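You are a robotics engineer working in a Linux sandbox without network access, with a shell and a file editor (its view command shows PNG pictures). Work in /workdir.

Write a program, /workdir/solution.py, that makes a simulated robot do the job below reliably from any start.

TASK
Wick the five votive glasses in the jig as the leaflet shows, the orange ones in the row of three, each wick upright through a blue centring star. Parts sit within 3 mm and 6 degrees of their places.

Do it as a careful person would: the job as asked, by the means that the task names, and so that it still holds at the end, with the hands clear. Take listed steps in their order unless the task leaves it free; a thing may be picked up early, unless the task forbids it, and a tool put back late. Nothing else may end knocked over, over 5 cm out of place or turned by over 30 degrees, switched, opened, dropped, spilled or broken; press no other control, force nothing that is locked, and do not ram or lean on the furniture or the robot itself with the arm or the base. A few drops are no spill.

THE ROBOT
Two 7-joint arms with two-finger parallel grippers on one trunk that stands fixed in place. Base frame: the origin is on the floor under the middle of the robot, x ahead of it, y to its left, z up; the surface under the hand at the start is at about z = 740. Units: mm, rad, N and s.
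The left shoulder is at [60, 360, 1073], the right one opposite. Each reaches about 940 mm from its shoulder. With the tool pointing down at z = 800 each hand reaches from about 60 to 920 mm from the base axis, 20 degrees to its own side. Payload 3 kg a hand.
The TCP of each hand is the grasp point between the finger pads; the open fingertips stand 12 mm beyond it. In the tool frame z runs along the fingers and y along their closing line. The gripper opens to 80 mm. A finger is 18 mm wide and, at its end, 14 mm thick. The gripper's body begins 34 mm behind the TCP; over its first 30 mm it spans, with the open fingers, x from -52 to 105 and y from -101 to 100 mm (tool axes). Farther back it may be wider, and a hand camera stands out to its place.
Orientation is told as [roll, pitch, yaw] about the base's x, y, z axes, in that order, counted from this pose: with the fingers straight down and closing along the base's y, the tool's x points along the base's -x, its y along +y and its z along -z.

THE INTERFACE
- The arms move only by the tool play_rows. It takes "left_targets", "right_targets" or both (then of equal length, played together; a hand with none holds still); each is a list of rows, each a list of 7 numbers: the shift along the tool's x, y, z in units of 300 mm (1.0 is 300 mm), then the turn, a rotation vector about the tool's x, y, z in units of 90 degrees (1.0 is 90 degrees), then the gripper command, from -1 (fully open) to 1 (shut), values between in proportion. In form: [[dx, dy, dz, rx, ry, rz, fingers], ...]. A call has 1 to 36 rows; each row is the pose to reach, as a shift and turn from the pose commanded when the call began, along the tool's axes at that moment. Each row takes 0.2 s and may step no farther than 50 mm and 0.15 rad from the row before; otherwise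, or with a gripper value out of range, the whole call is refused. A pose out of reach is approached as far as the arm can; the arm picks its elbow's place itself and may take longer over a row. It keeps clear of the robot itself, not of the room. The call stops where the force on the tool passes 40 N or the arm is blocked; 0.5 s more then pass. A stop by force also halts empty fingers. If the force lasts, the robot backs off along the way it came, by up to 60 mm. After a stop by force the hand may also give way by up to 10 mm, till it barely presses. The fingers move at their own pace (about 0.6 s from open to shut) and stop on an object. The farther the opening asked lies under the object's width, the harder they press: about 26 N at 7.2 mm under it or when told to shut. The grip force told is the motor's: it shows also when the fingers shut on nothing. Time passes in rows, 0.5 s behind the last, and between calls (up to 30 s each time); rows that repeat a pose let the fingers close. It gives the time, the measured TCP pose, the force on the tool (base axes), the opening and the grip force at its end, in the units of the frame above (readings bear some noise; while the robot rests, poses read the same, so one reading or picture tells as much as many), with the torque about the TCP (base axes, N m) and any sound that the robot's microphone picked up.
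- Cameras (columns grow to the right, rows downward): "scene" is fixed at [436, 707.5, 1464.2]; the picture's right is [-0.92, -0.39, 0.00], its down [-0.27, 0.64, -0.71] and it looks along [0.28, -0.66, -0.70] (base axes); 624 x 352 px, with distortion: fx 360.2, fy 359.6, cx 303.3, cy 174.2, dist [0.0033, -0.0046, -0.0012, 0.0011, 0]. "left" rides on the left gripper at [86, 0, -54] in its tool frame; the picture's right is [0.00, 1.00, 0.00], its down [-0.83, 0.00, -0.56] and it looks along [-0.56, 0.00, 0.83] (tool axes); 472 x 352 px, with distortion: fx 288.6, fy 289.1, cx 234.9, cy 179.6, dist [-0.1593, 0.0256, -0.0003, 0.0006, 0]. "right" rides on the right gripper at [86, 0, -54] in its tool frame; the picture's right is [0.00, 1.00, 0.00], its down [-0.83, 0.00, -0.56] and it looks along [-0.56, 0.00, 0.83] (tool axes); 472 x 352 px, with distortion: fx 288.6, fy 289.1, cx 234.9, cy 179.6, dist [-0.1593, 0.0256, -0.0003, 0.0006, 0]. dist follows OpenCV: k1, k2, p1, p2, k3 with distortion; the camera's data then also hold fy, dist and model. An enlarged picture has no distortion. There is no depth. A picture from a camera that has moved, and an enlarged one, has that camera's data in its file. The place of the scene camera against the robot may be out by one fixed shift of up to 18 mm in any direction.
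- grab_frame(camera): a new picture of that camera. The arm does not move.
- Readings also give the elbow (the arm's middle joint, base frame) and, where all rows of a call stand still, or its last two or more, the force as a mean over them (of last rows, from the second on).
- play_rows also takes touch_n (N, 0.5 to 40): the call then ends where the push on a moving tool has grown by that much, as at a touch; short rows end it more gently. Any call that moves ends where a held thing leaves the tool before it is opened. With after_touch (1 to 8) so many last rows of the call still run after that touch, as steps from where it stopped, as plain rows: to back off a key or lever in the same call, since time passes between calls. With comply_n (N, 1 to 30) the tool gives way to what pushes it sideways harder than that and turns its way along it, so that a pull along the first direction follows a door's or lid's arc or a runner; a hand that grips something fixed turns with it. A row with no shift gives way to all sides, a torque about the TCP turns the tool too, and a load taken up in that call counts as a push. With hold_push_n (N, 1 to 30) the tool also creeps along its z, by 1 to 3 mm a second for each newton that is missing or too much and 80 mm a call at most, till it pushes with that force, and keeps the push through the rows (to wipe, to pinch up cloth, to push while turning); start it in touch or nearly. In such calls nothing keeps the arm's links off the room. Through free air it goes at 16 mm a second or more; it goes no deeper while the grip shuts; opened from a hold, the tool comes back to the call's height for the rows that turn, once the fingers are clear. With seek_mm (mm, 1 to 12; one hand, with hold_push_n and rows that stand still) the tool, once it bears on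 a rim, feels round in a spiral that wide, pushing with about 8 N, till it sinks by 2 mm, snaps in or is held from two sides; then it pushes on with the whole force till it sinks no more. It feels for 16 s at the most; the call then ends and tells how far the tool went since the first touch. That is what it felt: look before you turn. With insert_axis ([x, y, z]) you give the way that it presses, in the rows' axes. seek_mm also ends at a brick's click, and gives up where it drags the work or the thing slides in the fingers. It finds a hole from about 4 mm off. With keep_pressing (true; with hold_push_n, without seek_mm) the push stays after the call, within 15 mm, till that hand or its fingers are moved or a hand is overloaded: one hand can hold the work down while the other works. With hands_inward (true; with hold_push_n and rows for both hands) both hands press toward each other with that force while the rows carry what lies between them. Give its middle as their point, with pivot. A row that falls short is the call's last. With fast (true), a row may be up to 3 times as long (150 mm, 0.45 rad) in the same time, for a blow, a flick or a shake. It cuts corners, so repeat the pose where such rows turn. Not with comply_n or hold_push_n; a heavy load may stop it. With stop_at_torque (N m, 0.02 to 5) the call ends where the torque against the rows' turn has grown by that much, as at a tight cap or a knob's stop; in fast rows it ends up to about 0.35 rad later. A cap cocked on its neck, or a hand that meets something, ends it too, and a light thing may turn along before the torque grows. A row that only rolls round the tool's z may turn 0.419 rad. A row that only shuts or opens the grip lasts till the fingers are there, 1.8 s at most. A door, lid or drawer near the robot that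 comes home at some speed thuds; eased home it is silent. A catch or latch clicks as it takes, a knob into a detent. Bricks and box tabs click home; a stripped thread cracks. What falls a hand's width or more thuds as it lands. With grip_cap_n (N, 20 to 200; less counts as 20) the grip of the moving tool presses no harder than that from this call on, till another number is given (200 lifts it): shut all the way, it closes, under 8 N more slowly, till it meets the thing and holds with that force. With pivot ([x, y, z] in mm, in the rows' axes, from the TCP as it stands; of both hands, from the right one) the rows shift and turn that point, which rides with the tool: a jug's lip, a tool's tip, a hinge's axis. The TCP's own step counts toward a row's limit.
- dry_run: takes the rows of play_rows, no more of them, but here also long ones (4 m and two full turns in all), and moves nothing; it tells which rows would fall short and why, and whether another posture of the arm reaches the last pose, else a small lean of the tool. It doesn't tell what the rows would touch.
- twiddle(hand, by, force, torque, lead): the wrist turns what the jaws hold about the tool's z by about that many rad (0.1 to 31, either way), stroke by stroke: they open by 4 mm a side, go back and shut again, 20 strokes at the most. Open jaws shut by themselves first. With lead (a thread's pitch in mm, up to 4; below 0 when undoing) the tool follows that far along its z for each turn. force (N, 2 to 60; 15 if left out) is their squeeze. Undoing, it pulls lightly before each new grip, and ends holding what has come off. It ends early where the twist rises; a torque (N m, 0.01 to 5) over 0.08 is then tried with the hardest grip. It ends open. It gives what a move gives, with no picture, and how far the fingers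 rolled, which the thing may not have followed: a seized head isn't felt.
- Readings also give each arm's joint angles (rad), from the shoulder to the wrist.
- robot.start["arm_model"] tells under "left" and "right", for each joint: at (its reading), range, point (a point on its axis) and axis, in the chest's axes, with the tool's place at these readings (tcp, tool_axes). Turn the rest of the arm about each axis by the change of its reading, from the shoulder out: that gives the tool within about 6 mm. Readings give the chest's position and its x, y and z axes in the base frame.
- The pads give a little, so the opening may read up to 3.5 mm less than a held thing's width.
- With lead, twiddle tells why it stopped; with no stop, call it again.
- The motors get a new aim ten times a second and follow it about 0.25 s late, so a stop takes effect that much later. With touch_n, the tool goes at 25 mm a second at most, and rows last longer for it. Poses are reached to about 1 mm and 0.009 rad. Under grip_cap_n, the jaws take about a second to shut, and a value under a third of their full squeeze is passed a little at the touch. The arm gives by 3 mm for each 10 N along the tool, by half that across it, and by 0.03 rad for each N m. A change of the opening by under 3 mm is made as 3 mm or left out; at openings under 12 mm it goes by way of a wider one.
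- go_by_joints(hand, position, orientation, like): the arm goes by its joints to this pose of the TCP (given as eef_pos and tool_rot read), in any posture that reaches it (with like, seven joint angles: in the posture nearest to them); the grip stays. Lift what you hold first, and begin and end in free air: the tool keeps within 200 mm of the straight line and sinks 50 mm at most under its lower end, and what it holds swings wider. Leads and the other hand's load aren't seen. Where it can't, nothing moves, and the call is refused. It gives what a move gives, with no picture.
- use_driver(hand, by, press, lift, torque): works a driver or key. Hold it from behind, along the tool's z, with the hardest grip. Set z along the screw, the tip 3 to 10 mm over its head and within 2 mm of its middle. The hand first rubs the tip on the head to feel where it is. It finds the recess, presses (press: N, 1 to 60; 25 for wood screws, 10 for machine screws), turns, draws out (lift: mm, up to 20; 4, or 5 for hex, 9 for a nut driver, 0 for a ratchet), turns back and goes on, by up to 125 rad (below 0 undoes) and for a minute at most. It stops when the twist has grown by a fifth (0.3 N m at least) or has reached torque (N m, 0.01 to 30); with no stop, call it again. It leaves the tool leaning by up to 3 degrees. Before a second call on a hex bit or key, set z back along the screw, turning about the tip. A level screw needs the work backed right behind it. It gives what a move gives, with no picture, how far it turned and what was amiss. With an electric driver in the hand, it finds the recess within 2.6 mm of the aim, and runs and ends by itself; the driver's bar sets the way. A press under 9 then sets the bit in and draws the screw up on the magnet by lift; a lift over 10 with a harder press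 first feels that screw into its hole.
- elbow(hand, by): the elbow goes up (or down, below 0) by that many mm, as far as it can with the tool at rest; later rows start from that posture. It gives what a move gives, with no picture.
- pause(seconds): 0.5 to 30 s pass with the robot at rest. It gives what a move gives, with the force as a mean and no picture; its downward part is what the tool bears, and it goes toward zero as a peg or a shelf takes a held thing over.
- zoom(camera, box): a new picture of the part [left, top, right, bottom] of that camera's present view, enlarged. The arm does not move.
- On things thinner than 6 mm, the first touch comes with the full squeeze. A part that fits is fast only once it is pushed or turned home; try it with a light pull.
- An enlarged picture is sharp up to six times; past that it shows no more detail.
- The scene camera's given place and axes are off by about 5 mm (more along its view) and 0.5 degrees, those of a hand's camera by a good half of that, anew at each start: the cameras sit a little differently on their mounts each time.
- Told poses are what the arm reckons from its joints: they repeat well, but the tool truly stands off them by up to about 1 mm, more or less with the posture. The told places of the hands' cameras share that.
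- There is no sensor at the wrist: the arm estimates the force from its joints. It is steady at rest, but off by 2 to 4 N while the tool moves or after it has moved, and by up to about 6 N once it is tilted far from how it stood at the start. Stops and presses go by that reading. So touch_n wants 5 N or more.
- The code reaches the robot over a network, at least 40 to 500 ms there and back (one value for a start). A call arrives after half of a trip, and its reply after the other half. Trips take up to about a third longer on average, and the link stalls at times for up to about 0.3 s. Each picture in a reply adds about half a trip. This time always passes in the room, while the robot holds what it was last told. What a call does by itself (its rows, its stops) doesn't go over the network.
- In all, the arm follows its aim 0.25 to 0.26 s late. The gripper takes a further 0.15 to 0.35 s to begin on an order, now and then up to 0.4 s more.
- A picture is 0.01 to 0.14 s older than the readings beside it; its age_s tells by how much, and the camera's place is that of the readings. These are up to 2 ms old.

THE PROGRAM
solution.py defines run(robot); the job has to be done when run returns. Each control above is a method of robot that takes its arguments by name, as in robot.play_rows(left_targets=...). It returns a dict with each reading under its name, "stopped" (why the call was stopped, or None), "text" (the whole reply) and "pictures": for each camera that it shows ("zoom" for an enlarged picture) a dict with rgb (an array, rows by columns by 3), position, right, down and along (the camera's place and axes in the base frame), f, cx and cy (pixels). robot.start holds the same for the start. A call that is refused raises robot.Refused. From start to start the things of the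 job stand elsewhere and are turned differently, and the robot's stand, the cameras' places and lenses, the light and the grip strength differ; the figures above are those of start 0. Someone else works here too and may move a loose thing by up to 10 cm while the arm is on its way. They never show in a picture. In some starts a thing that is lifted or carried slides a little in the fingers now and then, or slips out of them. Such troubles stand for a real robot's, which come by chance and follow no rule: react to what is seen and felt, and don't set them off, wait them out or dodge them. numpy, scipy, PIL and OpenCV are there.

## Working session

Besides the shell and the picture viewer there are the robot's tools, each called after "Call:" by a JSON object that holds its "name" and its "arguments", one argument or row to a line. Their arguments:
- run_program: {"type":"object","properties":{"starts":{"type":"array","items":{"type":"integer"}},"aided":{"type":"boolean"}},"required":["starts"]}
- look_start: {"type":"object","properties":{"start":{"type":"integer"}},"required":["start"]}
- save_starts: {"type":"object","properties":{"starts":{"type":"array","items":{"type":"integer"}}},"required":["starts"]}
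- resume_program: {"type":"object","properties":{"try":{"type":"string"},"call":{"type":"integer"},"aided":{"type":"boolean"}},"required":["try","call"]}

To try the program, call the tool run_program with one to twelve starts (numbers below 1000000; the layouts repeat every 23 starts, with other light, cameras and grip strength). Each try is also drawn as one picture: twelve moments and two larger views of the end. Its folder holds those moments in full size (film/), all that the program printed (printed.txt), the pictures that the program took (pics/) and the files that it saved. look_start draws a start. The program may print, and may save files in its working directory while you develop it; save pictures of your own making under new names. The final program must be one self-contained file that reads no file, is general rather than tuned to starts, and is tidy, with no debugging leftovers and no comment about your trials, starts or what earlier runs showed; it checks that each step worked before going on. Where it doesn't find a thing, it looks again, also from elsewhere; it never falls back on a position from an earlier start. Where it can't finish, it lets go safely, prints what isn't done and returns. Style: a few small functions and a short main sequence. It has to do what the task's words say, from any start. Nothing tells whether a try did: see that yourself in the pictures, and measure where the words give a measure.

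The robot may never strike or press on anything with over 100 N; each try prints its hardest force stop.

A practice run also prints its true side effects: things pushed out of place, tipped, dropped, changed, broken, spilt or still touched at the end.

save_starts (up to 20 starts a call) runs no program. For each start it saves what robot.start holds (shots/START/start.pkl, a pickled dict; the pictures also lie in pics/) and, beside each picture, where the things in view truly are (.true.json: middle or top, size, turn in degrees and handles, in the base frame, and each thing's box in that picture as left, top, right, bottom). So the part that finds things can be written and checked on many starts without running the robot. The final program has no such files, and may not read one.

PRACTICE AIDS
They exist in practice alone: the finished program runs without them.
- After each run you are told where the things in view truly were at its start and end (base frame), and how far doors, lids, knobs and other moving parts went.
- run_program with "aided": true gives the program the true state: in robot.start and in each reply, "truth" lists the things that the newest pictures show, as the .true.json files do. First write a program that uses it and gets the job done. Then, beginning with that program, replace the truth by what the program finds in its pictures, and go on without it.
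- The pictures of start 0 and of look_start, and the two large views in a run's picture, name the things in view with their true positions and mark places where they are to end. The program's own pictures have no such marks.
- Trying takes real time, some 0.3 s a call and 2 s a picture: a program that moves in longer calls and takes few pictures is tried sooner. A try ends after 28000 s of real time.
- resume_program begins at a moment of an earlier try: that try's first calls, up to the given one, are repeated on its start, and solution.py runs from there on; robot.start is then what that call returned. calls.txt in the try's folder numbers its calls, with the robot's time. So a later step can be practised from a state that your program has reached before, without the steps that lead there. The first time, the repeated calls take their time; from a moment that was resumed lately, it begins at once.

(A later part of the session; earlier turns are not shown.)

```bash
cd /workdir && dev/lg 015_start4 'PICK' | head -24 | grep -v go_b | cut -c1-190; echo; dev/lg 015_start1 'PICK right wick' | grep -v go_b | head -42 | cut -c1-190
```

```text
[62 96s] PICK left orange glass [732 396.9 754.1] ax[-0.3 0.4 100 ] yaw-162.1 tool [731.9 397.1 796.1] ax[0.3 -0.4 -100 ] yaw-162.1 theta 0
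[63 100s]  play l 12 [738.5, 408.9, 879.4] [3 1 -47] w 72.0 F [-0.7, 1.7, -0.6] 
[64 102s]  play l 11 [731.9, 396.5, 841.6] [-0 -0 17] w 72.0 F [-0.7, 1.3, 0.2] 
[65 102s] fit#36 orange glass v [23] [731.6 397.2 754.1] ax[-0.3 0.4 100 ] yaw-162.1 d [-0.4 0.3 0 ] q0.95 
[66 105s]  play l 4 [731.8, 396.7, 795.9] [-0 -0 18] w 72.0 F [0.1, -0.2, 0.4] {'touch_n': 9.0} 
[67 107s]  play l 3 [731.8, 396.8, 795.8] [-0 -0 18] w 49.4 F [0.0, 0.0, 0.2] 
[67 107s] PUT left 24 goals [664.2 209.7 757.2] ax[0 0 100] yaw-90.0
[68 108s]  play l 4 [732.1, 397.4, 843.9] [-0 0 18] w 49.4 F [-0.7, 1.3, -1.6] 
[69 110s]  play l 7 [698.2, 303.0, 845.0] [0 -0 -21] w 49.4 F [-0.8, 1.4, -2.0] 
[70 112s]  play l 7 [663.2, 209.9, 843.5] [0 -0 -60] w 49.4 F [-0.5, 0.4, -0.8] 
[71 113s]  play l 3 [664.7, 210.0, 825.0] [-0 0 -60] w 49.4 F [-0.3, 0.7, -0.6] 
[72 113s] fit#37 orange glass v [24] [664.7 209.6 782.2] ax[-0.2 1.4 100 ] yaw120.1 d [0.3 -0.5 -0.8] q0.76 
[72 113s] fit#38 orange glass v [24] [664.7 209.5 782.1] ax[-0.4 1.7 100 ] yaw120.1 d [-4.9 8.4 -2.2] q0.73 
[72 113s] fit#39 orange glass v [24] [664.6 209.8 782.2] ax[0.4 0.3 100 ] yaw120.1 d [5.4 -9.3 -2.2] q0.77 
[72 113s] HOLD orange glass foot moved [-0.3 -0 0.8] turn [-0 -0.3 0 ] err [-0.3 -0.1 -0.8] tilt 0.3/1 prior err [-0.4 0 0 ] tilt 0.4/1
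[73 115s]  play l 3 [663.5, 209.5, 822.5] [0 -0 -60] w 49.4 F [-0.8, 0.9, -1.1] 
[74 117s]  play l 11 [664.5, 209.5, 808.2] [0 -0 -60] w 49.4 F [-1.7, 0.7, 0.1] {'touch_n': 9.0} STOP stopped in row 9 (left hand): the force on the tool changed by as much as was asked; the
[75 135s]  play l 3 [657.1, 211.6, 797.9] [-0 -1 -58] w 49.4 F [-1.9, -3.5, 7.0] {'hold_push_n': 12, 'seek_mm': 4, 'insert_axis': [0.002999995500002025, -0.0009999953333374666, 0.99999500000
[75 135s] text: ['the left tool went since the first touch: [-7.5, 2.0, -0.1]']
[76 137s]  play l 3 [656.9, 211.7, 797.9] [0 -1 -58] w 62.4 F [-2.1, 0.3, -0.2] 
[77 138s]  play l 4 [656.0, 214.5, 836.8] [0 -1 -58] w 62.4 F [-0.7, 1.2, -2.3] 
[77 138s] !! TROUBLE in put the left hand stopped short: out of reach
[77 138s] !! TROUBLE in advance the left hand stopped short: out of reach
[77 138s] PRINT the left hand stopped short: out of reach

[230 361s] PICK right wick [807.5 -176 751.6] ax[-0.2 0.3 100 ] yaw-0.1 tool [807.4 -175.7 825.6] ax[17.6 -0.3 -98.4] yaw180.0 theta 10
[231 363s]  play r 5 [799.6, -174.9, 869.0] [0 -10 -0] w 23.7 F [-0.7, -0.5, 1.5] 
[232 363s] fit#84 wick v [68] [807.2 -176.2 751.6] ax[-0.2 0.3 100 ] yaw-0.1 d [-0.3 -0.2 0 ] q0.98 
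[233 366s]  play r 4 [806.7, -176.1, 825.7] [-1 -10 0] w 23.7 F [0.6, -1.3, 3.4] {'touch_n': 9.0} 
[234 367s]  play r 3 [806.7, -176.1, 825.8] [-1 -10 0] w 1.6 F [0.5, -1.2, 3.6] 
[234 367s] PUT right 24 goals [567.7 167.8 768 ] ax[0 0 100] yaw-7.0
[235 369s]  play r 5 [807.0, -175.8, 918.7] [-1 -10 0] w 1.6 F [0.9, 0.2, 0.4] 
[236 371s]  play r 8 [678.2, 8.3, 919.4] [-0 -8 45] w 1.6 F [0.1, 1.8, 1.8] 
[237 373s]  play r 7 [568.0, 168.3, 918.1] [0 -10 83] w 1.6 F [1.8, -1.5, 0.1] 
[239 375s]  play r 3 [567.4, 168.0, 900.7] [0 -10 83] w 1.6 F [1.9, 0.6, 2.3] 
[240 375s] fit#85 wick v [69] [567.3 169.7 826.1] ax[-2.7 -25.1 96.8] yaw82.9 d [0.2 1.3 -0.6] q0.95 
[240 375s] fit#86 wick v [69] [563.5 137.4 876.8] ax[4 29.5 95.5] yaw83.0 d [-5.9 -49.2 47.7] q0.45 
[240 375s] fit#87 wick v [69] [560.8 115.7 878 ] ax[7.7 59.6 80 ] yaw83.1 d [-4.1 -34.6 49.1] q0.67 
[240 375s] HOLD wick foot moved [-1.2 0 0.8] turn [-0 -14.3 -0 ] err [-0.8 -10.6 -1.2] tilt 14.6/0 prior err [0.3 -1.8 0.7] tilt 0.4/0
[241 377s]  play r 5 [569.7, 184.9, 901.0] [-0 5 83] w 1.6 F [1.7, -0.2, 3.4] 
[242 382s]  play r 23 [569.2, 184.9, 838.3] [0 4 83] w 1.6 F [1.3, 1.4, 3.4] {'touch_n': 9.0} 
[243 384s]  play r 3 [569.2, 184.8, 839.1] [0 4 83] w 14.6 F [1.6, 1.5, 3.2] 
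[244 385s]  play r 3 [569.9, 184.3, 874.7] [0 4 83] w 14.6 F [-0.6, 0.6, 1.7] 
[244 385s] ADVANCE slot 0 count 2
[245 387s]  play r 5 [560.1, 138.1, 942.1] [0 6 75] w 79.8 F [1.5, 2.2, 2.1] 
[247 389s]  play r 7 [532.1, 154.0, 938.1] [-3 -1 34] w 79.8 F [0.4, 0.8, 1.1] 
[248 391s]  play r 6 [509.8, 168.2, 933.0] [-1 -6 0] w 79.8 F [2.1, -1.9, 1.9] 
[249 391s] fit#88 jig v [70, 71] [656.6 121.1 740 ] ax[0 0 100] yaw-7.0 d [0.3 0.5 0 ] q0.60 
[249 391s] recognise#89 orange glass v [70, 71] [567.8 168 756.6] ax[0 0 100] yaw-7.0 d [0.2 -0.3 -0.6] q0.65 err [0.8 -1 0.6] tilt 0.0/0
[249 391s] recognise#90 wick v [70, 71] [567.4 169 779.2] ax[-0.3 -2.7 100 ] yaw40.4 d [-0.4 1.1 11.2] q0.65 err [0.3 -1.1 17.2] tilt 1.6/0
[250 392s]  play r 4 [535.9, 167.7, 958.2] [0 6 0] w 79.8 F [0.7, 1.5, 0.6] 
[252 395s]  play r 8 [552.3, 152.4, 958.7] [0 4 45] w 79.8 F [1.4, 2.8, 1.4] 
[253 397s]  play r 8 [567.6, 136.7, 956.9] [0 6 90] w 79.8 F [1.3, -0.5, 2.8] 
[255 399s]  play r 8 [582.6, 152.5, 957.3] [0 4 135] w 79.8 F [1.6, -1.1, 1.7] 
[256 401s]  play r 8 [597.8, 168.4, 958.3] [-0 6 -180] w 79.8 F [2.0, 0.4, 0.5] 
[258 402s] recognise#91 wick v [72, 73, 74] [567.3 167.1 787.2] ax[0.3 0.4 100 ] yaw39.5 d [-0.1 -1.9 7.9] q0.63 err [0.4 -1.7 25.2] tilt 0.3/0
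[258 402s] PICK right wick [567.3 167.1 787.2] ax[0.3 0.4 100 ] yaw39.5 tool [567.5 167.4 861.2] ax[-0.3 -0.4 -100 ] yaw-95.5 theta 0
[259 405s]  play r 8 [582.3, 167.9, 932.3] [-2 2 132] w 24.4 F [1.9, 0.1, 3.0] 
[260 407s]  play r 8 [568.2, 167.7, 906.4] [0 1 84] w 24.4 F [1.4, -1.2, 0.9] 
[261 407s] fit#92 wick v [75] [567.3 166.4 787.2] ax[0.3 0.4 100 ] yaw39.5 d [0 -0.8 0 ] q0.64 
[262 410s]  play r 4 [567.5, 167.6, 861.6] [1 0 85] w 24.4 F [3.2, -0.5, 2.6] {'touch_n': 9.0} 
[263 412s]  play r 3 [567.5, 167.8, 861.5] [1 0 85] w 0.0 F [3.2, -0.4, 2.7] 
[263 412s] PUT right 24 goals [567.8 168 768 ] ax[0 0 100] yaw-7.0
[264 413s]  play r 4 [566.9, 167.6, 901.9] [1 0 85] w 0.0 F [1.5, 0.3, -1.6] 
[265 414s]  play r 4 [568.2, 168.4, 903.2] [-1 0 98] w 0.0 F [1.7, 2.1, 2.0] 
[266 416s]  play r 3 [567.8, 168.2, 902.0] [0 -0 98] w 0.0 F [2.3, 1.7, 2.3] 
[267 416s] fit#93 wick v [76] [551.5 279.4 685.3] ax[5.2 -34.6 93.7] yaw50.9 d [-16 111.1 -142.7] q0.12 
```

```bash
cd /workdir; ls; wc -l src/*.py dev/*; cat src/a_*.py src/b_*.py
```

```text
__pycache__
data
dev
pics
runs
shots
solution.py
src
start0
  119 src/a_geometry.py
   56 src/b_parts.py
  186 src/c_vision.py
   88 src/d_finding.py
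  118 src/e_hand.py
  113 src/f_planning.py
  159 src/g_bench.py
  199 src/h_job.py
   39 dev/base0.py
   19 dev/cal1.py
   27 dev/cal2.py
   52 dev/cal3.py
   74 dev/cal4.py
   98 dev/collect.py
    4 dev/ed.py
   14 dev/fk.py
    3 dev/lg
   46 dev/lib.py
   16 dev/lib0.py
    6 dev/meas.py
    2 dev/mk.sh
   16 dev/mont.py
   54 dev/shape0.py
    6 dev/show.py
   12 dev/t1.py
   17 dev/t10.py
   13 dev/t11.py
   26 dev/t12.py
   13 dev/t13.py
   11 dev/t14.py
   19 dev/t15.py
   16 dev/t16.py
   11 dev/t17.py
   17 dev/t2.py
   19 dev/t3.py
   21 dev/t4.py
   14 dev/t5.py
   23 dev/t6.py
   18 dev/t7.py
   19 dev/t8.py
   24 dev/t9.py
   90 dev/wrap.py
 1897 total
import contextlib
import itertools
from dataclasses import dataclass, replace
from functools import cached_property

import cv2
import numpy as np
from scipy import ndimage, optimize
from scipy.spatial.transform import Rotation

UP = np.array([0.0, 0.0, 1.0])
POINTING_DOWN = np.diag([-1.0, 1.0, -1.0])
TABLE, BOARD = 740.0, 754.0


class Trouble(Exception):
    """A step did not go as planned."""


# ---------------------------------------------------------------- geometry

def norm(v):
    return np.linalg.norm(v, axis=-1)


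def unit(v):
    v = np.asarray(v, float)
    return v / np.maximum(norm(v), 1e-9)[..., None]


def dot(a, b):
    return np.sum(a * b, axis=-1)


def turn(vector):
    """Rotation matrices from rotation vectors."""
    vector = np.array(vector, float)
    return Rotation.from_rotvec(vector.reshape(-1, 3)).as_matrix().reshape(vector.shape + (3,))


def yawed(angle):
    return turn(np.multiply.outer(angle, UP))


def swing(a, b):
    """The shortest rotation vector that takes direction a to direction b."""
    axis = np.cross(a, b) + [1e-8, 0, 0]
    return unit(axis) * np.arctan2(norm(axis), dot(a, b))[..., None]


def wrap(angle, period=2 * np.pi):
    return (angle + period / 2) % period - period / 2


def grid(*axes):
    """All combinations of the values, as one flat array per axis."""
    return [a.ravel() for a in np.meshgrid(*axes, indexing="ij")]


def circle(radius, z, count=32):
    angle = np.arange(count) * 2 * np.pi / count
    return np.c_[radius * np.cos(angle), radius * np.sin(angle), np.full(count, float(z))]


def block(xs, ys, zs):
    return np.stack(grid(xs, ys, zs), axis=1).astype(float)


@dataclass
class Pose:
    """A position p and axes R; both may have leading dimensions to hold many poses."""
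    p: np.ndarray
    R: np.ndarray

    def __matmul__(self, other):
        return Pose(self.p + (self.R @ other.p[..., None])[..., 0], self.R @ other.R)

    def __getitem__(self, index):
        return Pose(self.p[index], self.R[index])

    def inverse(self):
        back = np.swapaxes(self.R, -1, -2)
        return Pose(-(back @ self.p[..., None])[..., 0], back)

    def carry(self, points):
        return self.p[..., None, :] + points @ np.swapaxes(self.R, -1, -2)

    def shifted(self, shift):
        return Pose(self.p + shift, self.R)

    def nudged(self, step):
        """Shifted by step[:3] and turned by step[3:], along and about its own axes."""
        return self @ Pose(np.asarray(step[:3], float), turn(step[3:]))

    @property
    def axis(self):
        return self.R[..., 2]

    @property
    def tilt(self):
        return np.degrees(np.arccos(np.clip(self.axis[..., 2], -1, 1)))


def hand_axes(yaw, pitch=0.0):
    """Tool axes pointing down; a positive pitch points the fingers away from the camera's side."""
    return yawed(yaw) @ turn(np.multiply.outer(pitch, [0.0, -1.0, 0.0])) @ POINTING_DOWN


def blend(start, goal, shares, long_way=False):
    """Tool poses along a straight line; lean and yaw change separately."""
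    leans = [swing(-UP, pose.axis) for pose in (start, goal)]
    levelled = [turn(-lean) @ pose.R @ POINTING_DOWN for lean, pose in zip(leans, (start, goal))]
    first, last = (np.arctan2(R[1, 0], R[0, 0]) for R in levelled)
    change = wrap(last - first)
    change -= long_way * np.copysign(2 * np.pi, change)
    share = np.asarray(shares)[:, None]
    lean = turn(leans[0] + share * (leans[1] - leans[0]))
    return Pose(start.p + share * (goal.p - start.p), lean @ hand_axes(first + share[:, 0] * change))



# ---------------------------------------------------------------- the things

def slab(length, width, bottom, top, corner=13.5):
    outline = circle(corner, bottom)
    outline[:, :2] += np.sign(outline[:, :2] + 1e-9) * [length / 2 - corner, width / 2 - corner]
    return np.r_[outline, outline + (top - bottom) * UP]


def cylinder(radius, bottom, top):
    return np.r_[circle(radius, bottom), circle(radius, top)]


def star_pieces():
    arm = block([-4, 4], [0, 28.8], [7, 10])
    foot = np.r_[block([-4, 4], [25.8, 28.8], [7]), block([-4, 4], [27.6, 28.8], [0])]
    return [cylinder(9, 7, 21)] + [piece @ R.T for R in yawed(THIRDS) for piece in (arm, foot)]


@dataclass(eq=False)
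class Kind:
    """A sort of thing. Its frame has the origin in the middle of its foot, with z up."""
    name: str
    colour: str             # the picture layer in which it stands out
    pieces: list            # its convex pieces
    height: float
    radius: float = 0.0
    tone: tuple = (0, 0)    # the range of that layer that counts as its colour
    width: float = 0.0      # across the place where it is gripped
    opening: float = 0.0    # of the fingers when they go round it
    grips: tuple = ()       # heights at which it may be gripped
    seat: float = 0.0       # height of its foot when it is in the jig


THIRDS = np.radians([0, 120, 240])
JIG = Kind("jig", "warm", [slab(280, 160, 4.5, 29.7)], 30, tone=(0.48, 0.8))
TRAY = Kind("board", "warm", [slab(280, 240, 3, 14)], 14, tone=(0.17, 9))
ORANGE = Kind("orange glass", "orange", [np.r_[circle(23.3, 0), cylinder(24.8, 1.6, 59.8)]], 60, 25, (0.52, 9), 50, 72, (42, 30, 18), 757.2)
GREEN = replace(ORANGE, name="green glass", colour="green", tone=(0.12, 9))
WICK = Kind("wick", "warm", [cylinder(10, 0, 2), cylinder(1.1, 2, 82)], 82, 10, (-0.15, 0.15), 2.2, 24, (74,), 768)
STAR = Kind("star", "blue", star_pieces(), 21, 29, (0.3, 9), 18, 36, (24.5,), 810.2)
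GLASSES = (ORANGE, GREEN)

POCKETS = np.array([[-94, 36, 0], [0, 36, 0], [94, 36, 0], [-47, -40, 0], [47, -40, 0]], float)
POCKET_COLOURS = (ORANGE, ORANGE, ORANGE, GREEN, GREEN)


@dataclass(eq=False)
class Part:
    kind: Kind
    pose: Pose

    @property
    def middle(self):
        return self.pose.p + self.pose.axis * self.kind.height / 2
```

```bash
cd /workdir; cat src/c_*.py src/d_*.py
```

```text
# ---------------------------------------------------------------- seeing

FINGER = np.r_[block([-10, 10], [-1, 15], [13, -8]), block([-14, 14], [5, 45], [-30])]
QUARTER_TURN = np.array([[0.0, -1.0], [1.0, 0.0]])
ANYHOW = np.eye(6)
ON_THE_LEVEL = ANYHOW[[0, 1, 5]]
NOT_AT_ALL = ANYHOW[:0]


class View:
    """An undistorted picture, with the pose of the hand that took it. The fingers are blanked out."""

    def __init__(self, hand, picture):
        self.hand, self.tool = hand, hand.pose
        self.f, self.centre = picture["f"], np.array([picture["cx"], picture["cy"]])
        self.raw = np.log(cv2.GaussianBlur(picture["rgb"].astype(np.float32), (0, 0), 0.7) + 3)
        for side in (-1, 1):
            finger = self.project(self.tool.carry((FINGER + [0, hand.width / 2, 0]) * [1, side, 1]))
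            cv2.fillConvexPoly(self.raw, cv2.convexHull(finger.astype(np.int32)), [np.nan] * 3)

    @cached_property
    def layers(self):
        red, green, blue = np.moveaxis(self.raw - self.hand.grey, -1, 0)
        r, b = red - green, blue - green
        return {"light": green, "all": np.dstack([green, 2 * r, 2 * b]), "warm": r - b,
                "orange": np.clip(np.minimum(1.5 * r, -3 * b), 0, 0.66),
                "green": np.clip(np.minimum(-1.5 * r - 0.6 * b, -2 * b), -0.3, 0.25),
                "blue": np.minimum(b - r, -3 * r)}

    @property
    def camera(self):
        return self.tool @ self.hand.mount

    def project(self, points):
        local = self.camera.inverse().carry(points)
        return local[..., :2] / np.maximum(local[..., 2:], 1) * self.f + self.centre

    def scale(self, points):
        """Pixels to a millimetre at these points."""
        return self.f / np.maximum(dot(points - self.camera.p, self.camera.axis), 20)


def sample(image, pixels):
    """The image's values at the pixels; NaN outside it."""
    flat = pixels.reshape(-1, 2).astype(np.float32)
    rows = np.resize(flat, (len(flat) // 1000 + 1, 1000, 2))
    values = cv2.remap(image, rows, None, cv2.INTER_LINEAR, borderValue=[np.nan] * 3)
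    return values.reshape(-1, *image.shape[2:])[:len(flat)].reshape(pixels.shape[:-1] + image.shape[2:])


def agreed(values, share=0.5):
    """A quantile over the views (first axis) that leaves out those that do not see the place."""
    seen = np.isfinite(values).sum(axis=0)
    rank = np.floor(share * np.maximum(seen - 1, 0)).astype(int)
    return np.take_along_axis(np.sort(values, axis=0), rank[None], axis=0)[0], seen


def falling(image):
    """A gauge for edges across which the image's value falls."""
    return lambda pixels, normals: sample(image, pixels - normals) - sample(image, pixels + normals)


def contrast(image):
    """A gauge for edges of any colours."""
    return lambda pixels, normals: norm(falling(image)(pixels, normals)) / 2


def ridge(image, half_width):
    """A gauge for thin lines that differ from what lies on both sides."""
    def gauge(pixels, normals):
        middle = sample(image, pixels)
        left, right = (middle - sample(image, pixels + side * normals * half_width) for side in (-1, 1))
        return np.minimum(norm(left), norm(right)) * np.maximum(dot(unit(left), unit(right)), 0)
    return gauge


def silhouette(view, pose, pieces):
    """Model points along the outline of some convex pieces, with their outward normals in the picture."""
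    cover, points, normals = np.zeros(view.raw.shape[:2], np.float32), [], []
    for piece in pieces:
        pixels = view.project(pose.carry(piece))
        hull = cv2.convexHull(pixels.astype(np.float32), returnPoints=False)[:, 0]
        cv2.fillConvexPoly(cover, np.round(pixels[hull] * 16).astype(np.int32), 1, shift=4)
        hull = np.append(hull, hull[0])
        sides = np.diff(pixels[hull], axis=0)
        along = np.r_[0, np.cumsum(norm(sides))]
        place = np.interp(np.arange(0, along[-1] - 0.1, max(4, along[-1] / 300)), along, np.arange(len(hull)))
        side, share = place.astype(int), place[:, None] % 1
        points.append(piece[hull[side]] * (1 - share) + piece[hull[side + 1]] * share)
        normals.append(unit(sides[side]) @ QUARTER_TURN)
    points, normals = np.concatenate(points), np.concatenate(normals)
    outside = sample(cover, view.project(pose.carry(points)) + 2.5 * normals) < 0.1
    return points[outside], normals[outside]


def across(view, pose, points, tangents):
    """Normals in the picture of a model curve."""
    return unit(view.project(pose.carry(points + tangents)) - view.project(pose.carry(points))) @ QUARTER_TURN


def ring(view, pose, radius, z, centre=(0, 0, 0)):
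    points = circle(radius, z, 48)
    return points + centre, across(view, pose, points + centre, np.cross(UP, points) * 0.01)


def features(view, kind, pose):
    """What shows of a thing: groups of model points, their normals, and a gauge for such an edge."""
    if kind is WICK:
        stem = np.outer(np.arange(8, 81), UP)
        yield stem, across(view, pose, stem, UP), ridge(view.layers["all"], 1.3 * view.scale(pose.p) + 1.5)
        yield *ring(view, pose, 10, 2), contrast(view.layers["all"])
        return
    points, normals = silhouette(view, pose, kind.pieces)
    sunk = kind in GLASSES and norm(view.hand.jig.carry(POCKETS) + 17 * UP - pose.p).min() < 6
    shown = points[:, 2] > (45 if sunk else -1)
    yield points[shown], normals[shown], falling(view.layers[kind.colour])
    if sunk:
        yield *ring(view, pose, 23.6, 59.5), ridge(view.layers["all"], 1.8 * view.scale(pose.p + 60 * pose.axis))
    if kind is JIG:
        eye = pose.inverse().carry(view.camera.p[None])[0]
        for pocket, (z, way) in itertools.product(POCKETS, ((28.3, 1), (17.2, -1))):
            points, normals = ring(view, pose, 25.25, z, pocket)
            wall_shows = dot(points - eye, unit((points - pocket) * [1, 1, 0])) / eye[2] * view.scale(pose.p) > 0.35
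            yield points[wall_shows], way * normals[wall_shows], falling(view.layers["light"])


def trace(view, kind, pose, reach):
    """Search across the model's edges. Gives the points that have a match, their normals, the matching pixels,
    and the number of points that the picture covers."""
    span = max(reach * view.scale(pose.p), 2)
    steps = np.linspace(-span, span, 33)
    found, covered = [], 0
    for points, normals, gauge in features(view, kind, pose):
        pixels = view.project(pose.carry(points))[:, None] + steps[:, None] * normals[:, None]
        response = gauge(pixels, normals[:, None])
        covered += np.isfinite(response[:, 16]).sum()
        best = np.argmax(np.nan_to_num(response) * np.exp(-0.4 * (steps / span) ** 2), axis=1)
        rows = np.arange(len(points))
        match = np.isfinite(response[:, 16]) & (response[rows, best] > 0.04)
        found.append(np.c_[points, normals, pixels[rows, best]][match])
    found = np.concatenate(found)
    return found[:, :3], found[:, 3:5], found[:, 5:], covered


def fit(views, kind, pose, reaches=(6, 3, 1.5, 1), freedom=ANYHOW, calibrate=False):
    """Fit a thing's edges to the views, and give its pose and the share of its edges that were confirmed.
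    The rows of freedom are the shifts and turns that it may make. With calibrate, the camera's mount is fitted too."""
    hand, middle = views[0].hand, UP * kind.height / 2
    lever = np.repeat([1, 1 / max(kind.height, kind.radius, 100 * calibrate)], 3)
    for reach in reaches:
        traces = [trace(view, kind, pose, reach) for view in views]
        scales = [view.scale(pose.p) for view in views]
        mount = hand.mount

        def moved(x):
            step = x[:len(freedom)] @ freedom * lever
            R = turn(step[3:]) @ pose.R
            if calibrate:
                hand.mount = mount.nudged(x[-6:] * lever)
            return Pose(pose.p + (pose.R - R) @ middle + step[:3], R)

        def misses(x):
            trial = moved(x)
            return np.concatenate([dot(view.project(trial.carry(points)) - pixels, normals) / scale
                                   for view, scale, (points, normals, pixels, _) in zip(views, scales, traces)] + [0.1 * x])

        result = optimize.least_squares(misses, np.zeros(len(freedom) + 6 * calibrate), loss="cauchy",
                                        f_scale=reach / 3, ftol=1e-3, max_nfev=12)
        pose = moved(result.x)
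    confirmed = np.sum(np.abs(result.fun[:len(result.fun) - len(result.x)]) < 0.6 * reaches[-1])
    return pose, confirmed / max(sum(t[3] for t in traces), 60)


def mouth_evidence(views, pose):
    """How clearly a glass's inner rim and inner floor show, inside its outline, where this pose would put them."""
    total = 0.0
    for view, (radius, z) in itertools.product(views, ((22.5, 60), (21.3, 11))):
        points, normals = ring(view, pose, radius, z)
        pixels, scale = view.project(pose.carry(points)), view.scale(pose.p)
        outline = cv2.convexHull(view.project(pose.carry(ORANGE.pieces[0])).astype(np.float32))
        inside = np.array([cv2.pointPolygonTest(outline, tuple(pixel), True) > 2 * scale for pixel in pixels])
        steps = np.nan_to_num(falling(view.layers["all"])(pixels, normals * scale)) * inside[:, None]
        total += np.minimum(norm(ndimage.median_filter(steps, size=(9, 1), mode="wrap")), 0.15).mean()
    return total


# ---------------------------------------------------------------- finding things

CELL = 3.0
XS, YS = np.arange(280, 1100, CELL), np.arange(-640, 800, CELL)
GROUND = np.stack(np.meshgrid(XS, YS, [0.0], indexing="ij"), axis=-1)[:, :, 0]


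def toned(view, kind):
    """1 where the picture has the thing's colour, 0 elsewhere, NaN behind the fingers."""
    layer = view.layers[kind.colour]
    return ((layer > kind.tone[0]) & (layer < kind.tone[1])) + 0 * layer


def find_slabs(views, kind, count):
    """Poses of the jig or the boards, by sliding their shape over a plan view."""
    tone, _ = agreed(np.array([sample(toned(v, kind), v.project(GROUND + UP * (TABLE + kind.height))) for v in views]))
    tone = np.nan_to_num(2 * tone - 1)
    offsets = block(*[np.arange(-67, 68) * CELL] * 2, [0]).reshape(135, 135, 3)
    yaws, scores = np.radians(np.arange(0, 180, 3)), []
    for yaw in yaws:
        beyond = np.max((np.abs(offsets @ yawed(yaw)) - kind.pieces[0].max(axis=0))[..., :2], axis=-1)
        scores.append(cv2.filter2D(tone, -1, np.float32((beyond < 0) - 2.0 * ((beyond >= 0) & (beyond < 16)))))
    scores, slabs = np.array(scores), []
    for _ in range(count):
        k, i, j = np.unravel_index(np.argmax(scores), scores.shape)
        slabs.append(Pose(GROUND[i, j] + TABLE * UP, yawed(yaws[k])))
        scores[:, norm(GROUND - GROUND[i, j]) < 240] = -np.inf
    return slabs


def peaks(points, scores, least, apart):
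    """The best points, strongest first, no two of them closer than apart in plan."""
    keep = scores > least
    points, found = points[keep][np.argsort(-scores[keep])], []
    while len(points):
        found.append(points[0])
        points = points[norm((points - points[0])[:, :2]) > apart]
    return found


def find_blobs(views, kind, points):
    """Those of the points that lie deep inside the thing's colour in the views."""
    covers = []
    for view in views:
        tone, scale = toned(view, kind), view.scale(view.camera.p * [1, 1, 0] + BOARD * UP)
        cover = cv2.GaussianBlur(np.nan_to_num(tone), (0, 0), min(0.3 * kind.width * scale, 20)) + 0 * tone
        covers.append(sample(cover, view.project(points)))
    cover, seen = agreed(np.array(covers), 0.3)
    score = (cover + np.nansum(covers, axis=0) / np.maximum(seen, 1)) / 2
    return peaks(points, score * (seen > 1), 0.3, 44)


def find_stems(views, points):
    """Those of the points over which a thin upright line shows in the views."""
    strengths = []
    for view in views:
        below = view.camera.p * [1, 1, 0] + BOARD * UP
        pixels = np.moveaxis(np.indices(view.raw.shape[:2])[::-1], 0, -1).astype(float)
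        normals = unit(pixels - view.project(below[None])) @ QUARTER_TURN
        lines = np.minimum(ridge(view.layers["all"], 1.3 * view.scale(below) + 1.5)(pixels, normals), 0.15)
        strengths.append(np.mean([sample(lines, view.project(points + z * UP)) for z in range(20, 70, 6)], axis=0))
    strength, seen = agreed(np.array(strengths))
    return peaks(points, strength * (seen > 1), 0.04, 25)


def guesses(kind, middle):
    """Poses to start a fit from, for a glass or star seen round this point."""
    if kind is WICK:
        axes = [np.eye(3)]
    elif kind is STAR:
        rolls, spins = grid([0, np.pi], np.radians(np.arange(0, 120, 20)))
        axes = yawed(spins) @ turn(np.outer(rolls, [1, 0, 0]))
    else:
        tilts, headings = grid(np.radians([35, 80]), np.radians(np.arange(0, 360, 45)))
        axes = np.r_[[np.eye(3)], yawed(headings) @ turn(np.outer(tilts, [1, 0, 0]))]
    return [Pose(middle - R[:, 2] * kind.height * 0.5, R) for R in axes]


def recognise(views, kind, starts, freedom=ANYHOW):
    """The best fit from several starting poses, with a glass turned so that its mouth is where it shows."""
    fits = [fit(views, kind, start, (10, 6, 3, 1.5), freedom) for start in starts]
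    pose, quality = fit(views, kind, max(fits, key=lambda f: f[1])[0], (2, 1, 1), freedom)
    if kind in GLASSES:
        turned = fit(views, kind, pose.nudged([0, 0, 60, np.pi, 0, 0]), (1,), freedom)[0]
        pose = max(pose, turned, key=lambda p: mouth_evidence(views, p))
    return pose, quality
```

```bash
cd /workdir; cat src/e_*.py src/f_*.py
```

```text
# ---------------------------------------------------------------- one arm

SHUT = 0.0
REST = {"left": (440.0, 530.0, 1100.0), "right": (620.0, -320.0, 1110.0)}


class Hand:
    """One arm with its gripper and camera."""

    def __init__(self, robot, side):
        self.robot, self.side, self.lens = robot, side, robot.start["pictures"][side]
        model = robot.start["arm_model"][side]
        self.shoulder = np.add(robot.start["chest position"], model["point"][0])
        self.roll_sense = np.sign(np.dot(model["axis"][6], model["tool_axes"][2]))
        self.roll_range = model["range"][6]
        self.note(robot.start)
        lens_axes = Rotation.from_matrix(np.c_[self.lens["right"], self.lens["down"], self.lens["along"]])
        self.told_mount = self.mount = self.pose.inverse() @ Pose(np.array(self.lens["position"]), lens_axes.as_matrix())
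        self.opening = 80.0     # as last ordered
        self.grey = 0.0         # the camera's colour cast
        self.jig = None         # where this hand sees the jig
        self.load = None        # the part that it holds, posed in the tool's frame

    def note(self, reply):
        axes = Rotation.from_euler("xyz", reply[self.side + "_tool_rot"]).as_matrix() @ POINTING_DOWN
        self.pose, self.width = Pose(np.array(reply[self.side + "_eef_pos"], float), axes), reply[self.side + "_width"]
        self.joints = list(reply[self.side + "_joint angles"])

    def posture(self, poses):
        """With the elbow up: the span from shoulder to wrist, the least y of the elbow, and the wrist's twist, bend and roll."""
        upper, fore, z = 326.6, 392.7, poses.axis
        flange = poses.p - 207 * z - self.shoulder
        forearm = flange
        for _ in range(7):
            outward = unit(forearm - dot(forearm, z)[..., None] * z)
            wrist = flange - 88 * outward
            span, level = norm(wrist), unit(wrist * [1, 1, 0])
            dip = np.arccos(np.clip((span ** 2 + fore ** 2 - upper ** 2) / (2 * span * fore), -1, 1))
            slope = (np.arcsin(wrist[..., 2] / span) - dip - 0.212)[..., None]
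            forearm = np.cos(slope) * level + np.sin(slope) * UP
        twist = np.arccos(np.clip(dot(np.cross(outward, z), np.cross(UP, level)), -1, 1))
        roll = self.roll_sense * np.arctan2(dot(poses.R[..., 1], outward), -dot(poses.R[..., 0], outward))
        ahead = dot(wrist, level) - fore * np.cos(slope[..., 0] + 0.212)
        elbow = self.shoulder[1] + np.minimum(ahead * level[..., 1], ahead - 82.5)
        return span, elbow, twist, np.arccos(np.clip(dot(forearm, z), -1, 1)), wrap(roll - np.mean(self.roll_range))

    def strain(self, poses):
        """How awkward the poses are for the arm; infinite where they are out of reach."""
        span, elbow, twist, bend, roll = self.posture(poses)
        spare_roll = np.ptp(self.roll_range) / 2 - np.abs(roll)
        apart = REST["left"][1] - poses.p[..., 1] if self.side == "right" else poses.p[..., 1] - REST["right"][1]
        spares = np.array([(apart - 230) / 30, (705 - span) / 70, (span - 280) / 60, (2.2 - twist) / 1.2, (bend - 0.25) / 0.3,
                           (2.8 - bend) / 0.4, (spare_roll - 0.25) / 0.7, (elbow + 392) / 30])
        return np.where(spares.min(axis=0) > 0, 2 * np.sum(np.maximum(1 - spares, 0) ** 2, axis=0) + 0.03 * roll ** 2, np.inf)

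    def path(self, start, goal, shares):
        """Poses on the way to the goal, rolling round the side on which the wrist has room."""
        rolls = [self.posture(blend(start, goal, np.linspace(0, 1, 25), way))[-1] for way in (False, True)]
        return blend(start, goal, shares, np.abs(np.diff(rolls[0])).max() > max(np.pi, np.abs(np.diff(rolls[1])).max()))

    def play(self, path, **options):
        """Move through the poses, and tell why the arm stopped short, if it did."""
        local = self.pose.inverse() @ path
        rows = np.c_[local.p / 300, Rotation.from_matrix(local.R).as_rotvec() / (np.pi / 2),
                     np.full(len(local.p), 1 - self.opening / 40)]
        reply = self.robot.play_rows(**{self.side + "_targets": rows.tolist()}, **options)
        self.note(reply)
        return reply["stopped"]

    def glide(self, goal, step=40.0, **options):
        """Move in a straight line, starting and ending gently. Gives None, or why the arm stopped short."""
        turns = self.path(self.pose, goal, np.linspace(0, 1, 25)).R
        angle = 24 * Rotation.from_matrix(np.swapaxes(turns[:-1], 1, 2) @ turns[1:]).magnitude().max()
        count = int(max(norm(goal.p - self.pose.p) / step, angle / 0.12)) + 3
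        pace = np.minimum(np.minimum(np.arange(count) + 1, count - np.arange(count)), 2.5)
        path = self.path(self.pose, goal, np.cumsum(pace) / pace.sum())
        for rows in np.array_split(np.arange(count), count // (36 if options else 13) + 1):
            stopped = self.play(path[rows], **options)
            if stopped:
                return stopped
            if abs(self.joints[2]) > 0.3 and not options:
                self.square_elbow()

    def square_elbow(self):
        """The elbow wanders sideways as the hand rolls, and a wall is near: bring it back over the arm."""
        like = [self.joints[0] + self.joints[2], self.joints[1], 0.0, *self.joints[3:]]
        angles = Rotation.from_matrix(self.pose.R @ POINTING_DOWN).as_euler("xyz")
        with contextlib.suppress(self.robot.Refused):
            self.note(self.robot.go_by_joints(hand=self.side, position=self.pose.p.tolist(), orientation=angles.tolist(), like=like))

    def move(self, goal, step=40.0, **options):
        """Glide to the goal and make sure of having arrived."""
        stopped = self.glide(goal, step, **options)
        if stopped or norm(goal.p - self.pose.p) > 5:
            raise Trouble(f"the {self.side} hand stopped short: {stopped or 'out of reach'}")

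    def seek(self):
        """Feel for the hole that the held thing bears on the rim of, and push the thing in."""
        self.play(self.pose[None][[0] * 3], hold_push_n=12, seek_mm=4, insert_axis=(-UP @ self.pose.R).tolist())

    def grip(self, opening):
        self.opening = opening
        self.play(self.pose[None][[0] * 3])

    def picture(self, point=None, radius=None):
        """The camera's whole view, or an enlarged one of what lies within radius of a point."""
        size = np.array(self.lens["rgb"].shape[1::-1])
        half = centre = size / 2
        if point is not None:
            x, y, depth = (self.pose @ self.told_mount).inverse().carry(point[None])[0]
            ray = np.array([x, y]) / depth
            bent = ray * np.polyval([self.lens["dist"][1], self.lens["dist"][0], 1], ray @ ray)
            half = half * np.clip(radius * self.lens["f"] / depth / half[1], 1 / 6, 1)
            centre = np.clip(bent * self.lens["f"] + [self.lens["cx"], self.lens["cy"]], half, size - half)
        box = np.round(np.r_[centre - half, centre + half]).astype(int).tolist()
        return View(self, self.robot.zoom(camera=self.side, box=box)["pictures"]["zoom"])


# ---------------------------------------------------------------- planning

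APPROACH = 45.0
SPINS = np.radians(np.arange(0, 360, 15))
HAND_BODY = np.r_[block([-25, -8, 8, 25], np.linspace(-100, 100, 13), [-34]),
                  block([-32, 32], np.linspace(-100, 100, 9), [-65, -100]),
                  block([-52], [-35, -12, 12, 35], [-40, -60, -80]),
                  block([50, 72, 91], [-14, 0, 14], [-45]), block([109], [-14, 0, 14], [-69]),
                  np.concatenate([circle(50, z, 10) for z in (-130, -180, -230, -280)])]
FINGER_POINTS = np.r_[block([-9, 0, 9], [0, 7, 14], [12]), block([-10, 10], [0, 18], [-5]), block([-12, 12], [25], [-23])]


def cells(points):
    return (points[..., :2] - [XS[0], YS[0]]) / CELL


def stamp(heights, points):
    """Raise the height map under a convex thing to the thing's top."""
    cover = np.zeros(heights.shape, np.uint8)
    cv2.fillConvexPoly(cover, cv2.convexHull(np.round(cells(points)[:, ::-1]).astype(np.int32)), 1)
    heights[cover > 0] = np.maximum(heights[cover > 0], points[:, 2].max())


class Relief:
    """A height map of everything that a hand has to keep clear of."""

    def __init__(self, ground, parts=()):
        heights = ground.copy()
        for part in parts:
            for piece in [cylinder(6, 0, 82), WICK.pieces[0]] if part.kind is WICK else part.kind.pieces:
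                stamp(heights, part.pose.carry(piece))
        self.widened = {margin: cv2.dilate(heights, cv2.getStructuringElement(cv2.MORPH_ELLIPSE, (2 * margin + 1,) * 2))
                        for margin in (0, 1, 3, 7)}

    def height(self, points, margin=0):
        """The height under the points, with everything widened by so many cells."""
        index = np.clip(np.round(cells(points)).astype(int), 0, [len(XS) - 1, len(YS) - 1])
        return self.widened[margin][index[..., 0], index[..., 1]]

    def clearance(self, points, margin):
        return np.min(points[..., 2] - self.height(points, margin), axis=-1)

    def crowding(self, tools, opening):
        """The cost of having the hand at these poses; infinite where it would touch something."""
        points = tools.carry(hand_points(opening))
        tight, loose = self.clearance(points, 1), self.clearance(points, 3)
        return np.where(tight > 1, 0.3 * np.clip(6 - loose, 0, 8), np.inf)


def hand_points(opening):
    finger = FINGER_POINTS + [0, opening / 2, 0]
    return np.r_[HAND_BODY, finger, finger * [1, -1, 1]]


def effort(hand, tools, relief, opening):
    """The cost of working at these tool poses: reach, lean and nearness to other things."""
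    cost = hand.strain(tools) + ((180 - tools.tilt) / 25) ** 2 + (tools.R[..., 2, 1] / 0.25) ** 2
    possible = np.isfinite(cost)
    cost[possible] += relief.crowding(tools[possible], opening)
    return cost


def backed_off(tools, distance):
    return tools.shifted(-distance * tools.axis)


def grasps(kind):
    """Tool poses in a part's frame, by style (rows) and by spin about the part's axis (columns)."""
    steepest = {STAR: 30, WICK: 90}.get(kind, 140)
    pitch, height, back = grid(np.radians(np.arange(-steepest, steepest + 1, 10)), kind.grips, [0, 3])
    styles = backed_off(Pose(np.outer(height, UP), hand_axes(0 * pitch, pitch)), back[:, None])
    behind = -styles.inverse().carry(np.concatenate(kind.pieces))[..., 2].min(axis=1)
    styles, back = styles[behind < 31], back[behind < 31]
    return Pose(np.zeros((len(SPINS), 3)), yawed(SPINS)) @ styles[:, None], 0.2 * back


def best_grasp(hand, part, goals, goal_costs, relief):
    """The cheapest grasp with which the hand can take the part and put it at one of the goals, and its cost."""
    options, extra = grasps(part.kind)
    tools = part.pose @ options
    costs = effort(hand, tools, relief, part.kind.opening) + extra[:, None]
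    costs += 0.3 * effort(hand, backed_off(tools, APPROACH), relief, part.kind.opening)
    if part.kind is not STAR:
        costs[costs > costs.min(axis=1, keepdims=True)] = np.inf
    best = (np.inf, None)
    for index in zip(*np.unravel_index(np.argsort(costs, axis=None), costs.shape)):
        if costs[index] >= best[0]:
            break
        cost = costs[index] + np.min(effort(hand, goals @ options[index], relief, part.kind.width + 12) + goal_costs)
        best = min(best, (cost, options[index]), key=lambda b: b[0])
    return best


def viewpoints(hand, point, distance, count, relief):
    """Tool poses from which the camera sees the point from well-separated directions."""
    yaw, pitch, aside = grid(SPINS, [-0.3, -0.1, 0.1, 0.3, 0.5], [0, 0.3])
    axes = hand_axes(yaw, pitch)
    lens = hand.mount.p + (hand.mount.axis + aside[:, None] * hand.mount.R[:, 1]) * distance
    tools = Pose(point - (axes @ lens[..., None])[..., 0], axes)
    sight = unit((tools @ hand.mount).p - point)
    hidden = relief.clearance(point + sight[:, None] * np.arange(60, distance, 10)[:, None], 3) < 8
    costs = hand.strain(tools) + 3 * hidden + 3 * aside + 2 * pitch ** 2 + 10 * (sight[:, 2] - 0.85) ** 2
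    costs[relief.clearance(tools.carry(hand_points(80)), 7) < 20] = np.inf
    roll, chosen = hand.posture(tools)[-1], []
    for _ in range(count):
        near = sum(np.maximum(0.7 - norm(sight - sight[k]), 0) ** 2 for k in chosen)
        far = np.abs(roll - (roll[chosen[-1]] if chosen else hand.posture(hand.pose)[-1]))
        chosen.append(np.argmin(costs + 25 * near + 0.15 * far))
    if not np.isfinite(costs[chosen]).all():
        raise Trouble(f"the {hand.side} hand cannot look there")
    return [tools[k] for k in sorted(chosen, key=lambda k: abs(roll[k] - roll[chosen[0]]))]
```

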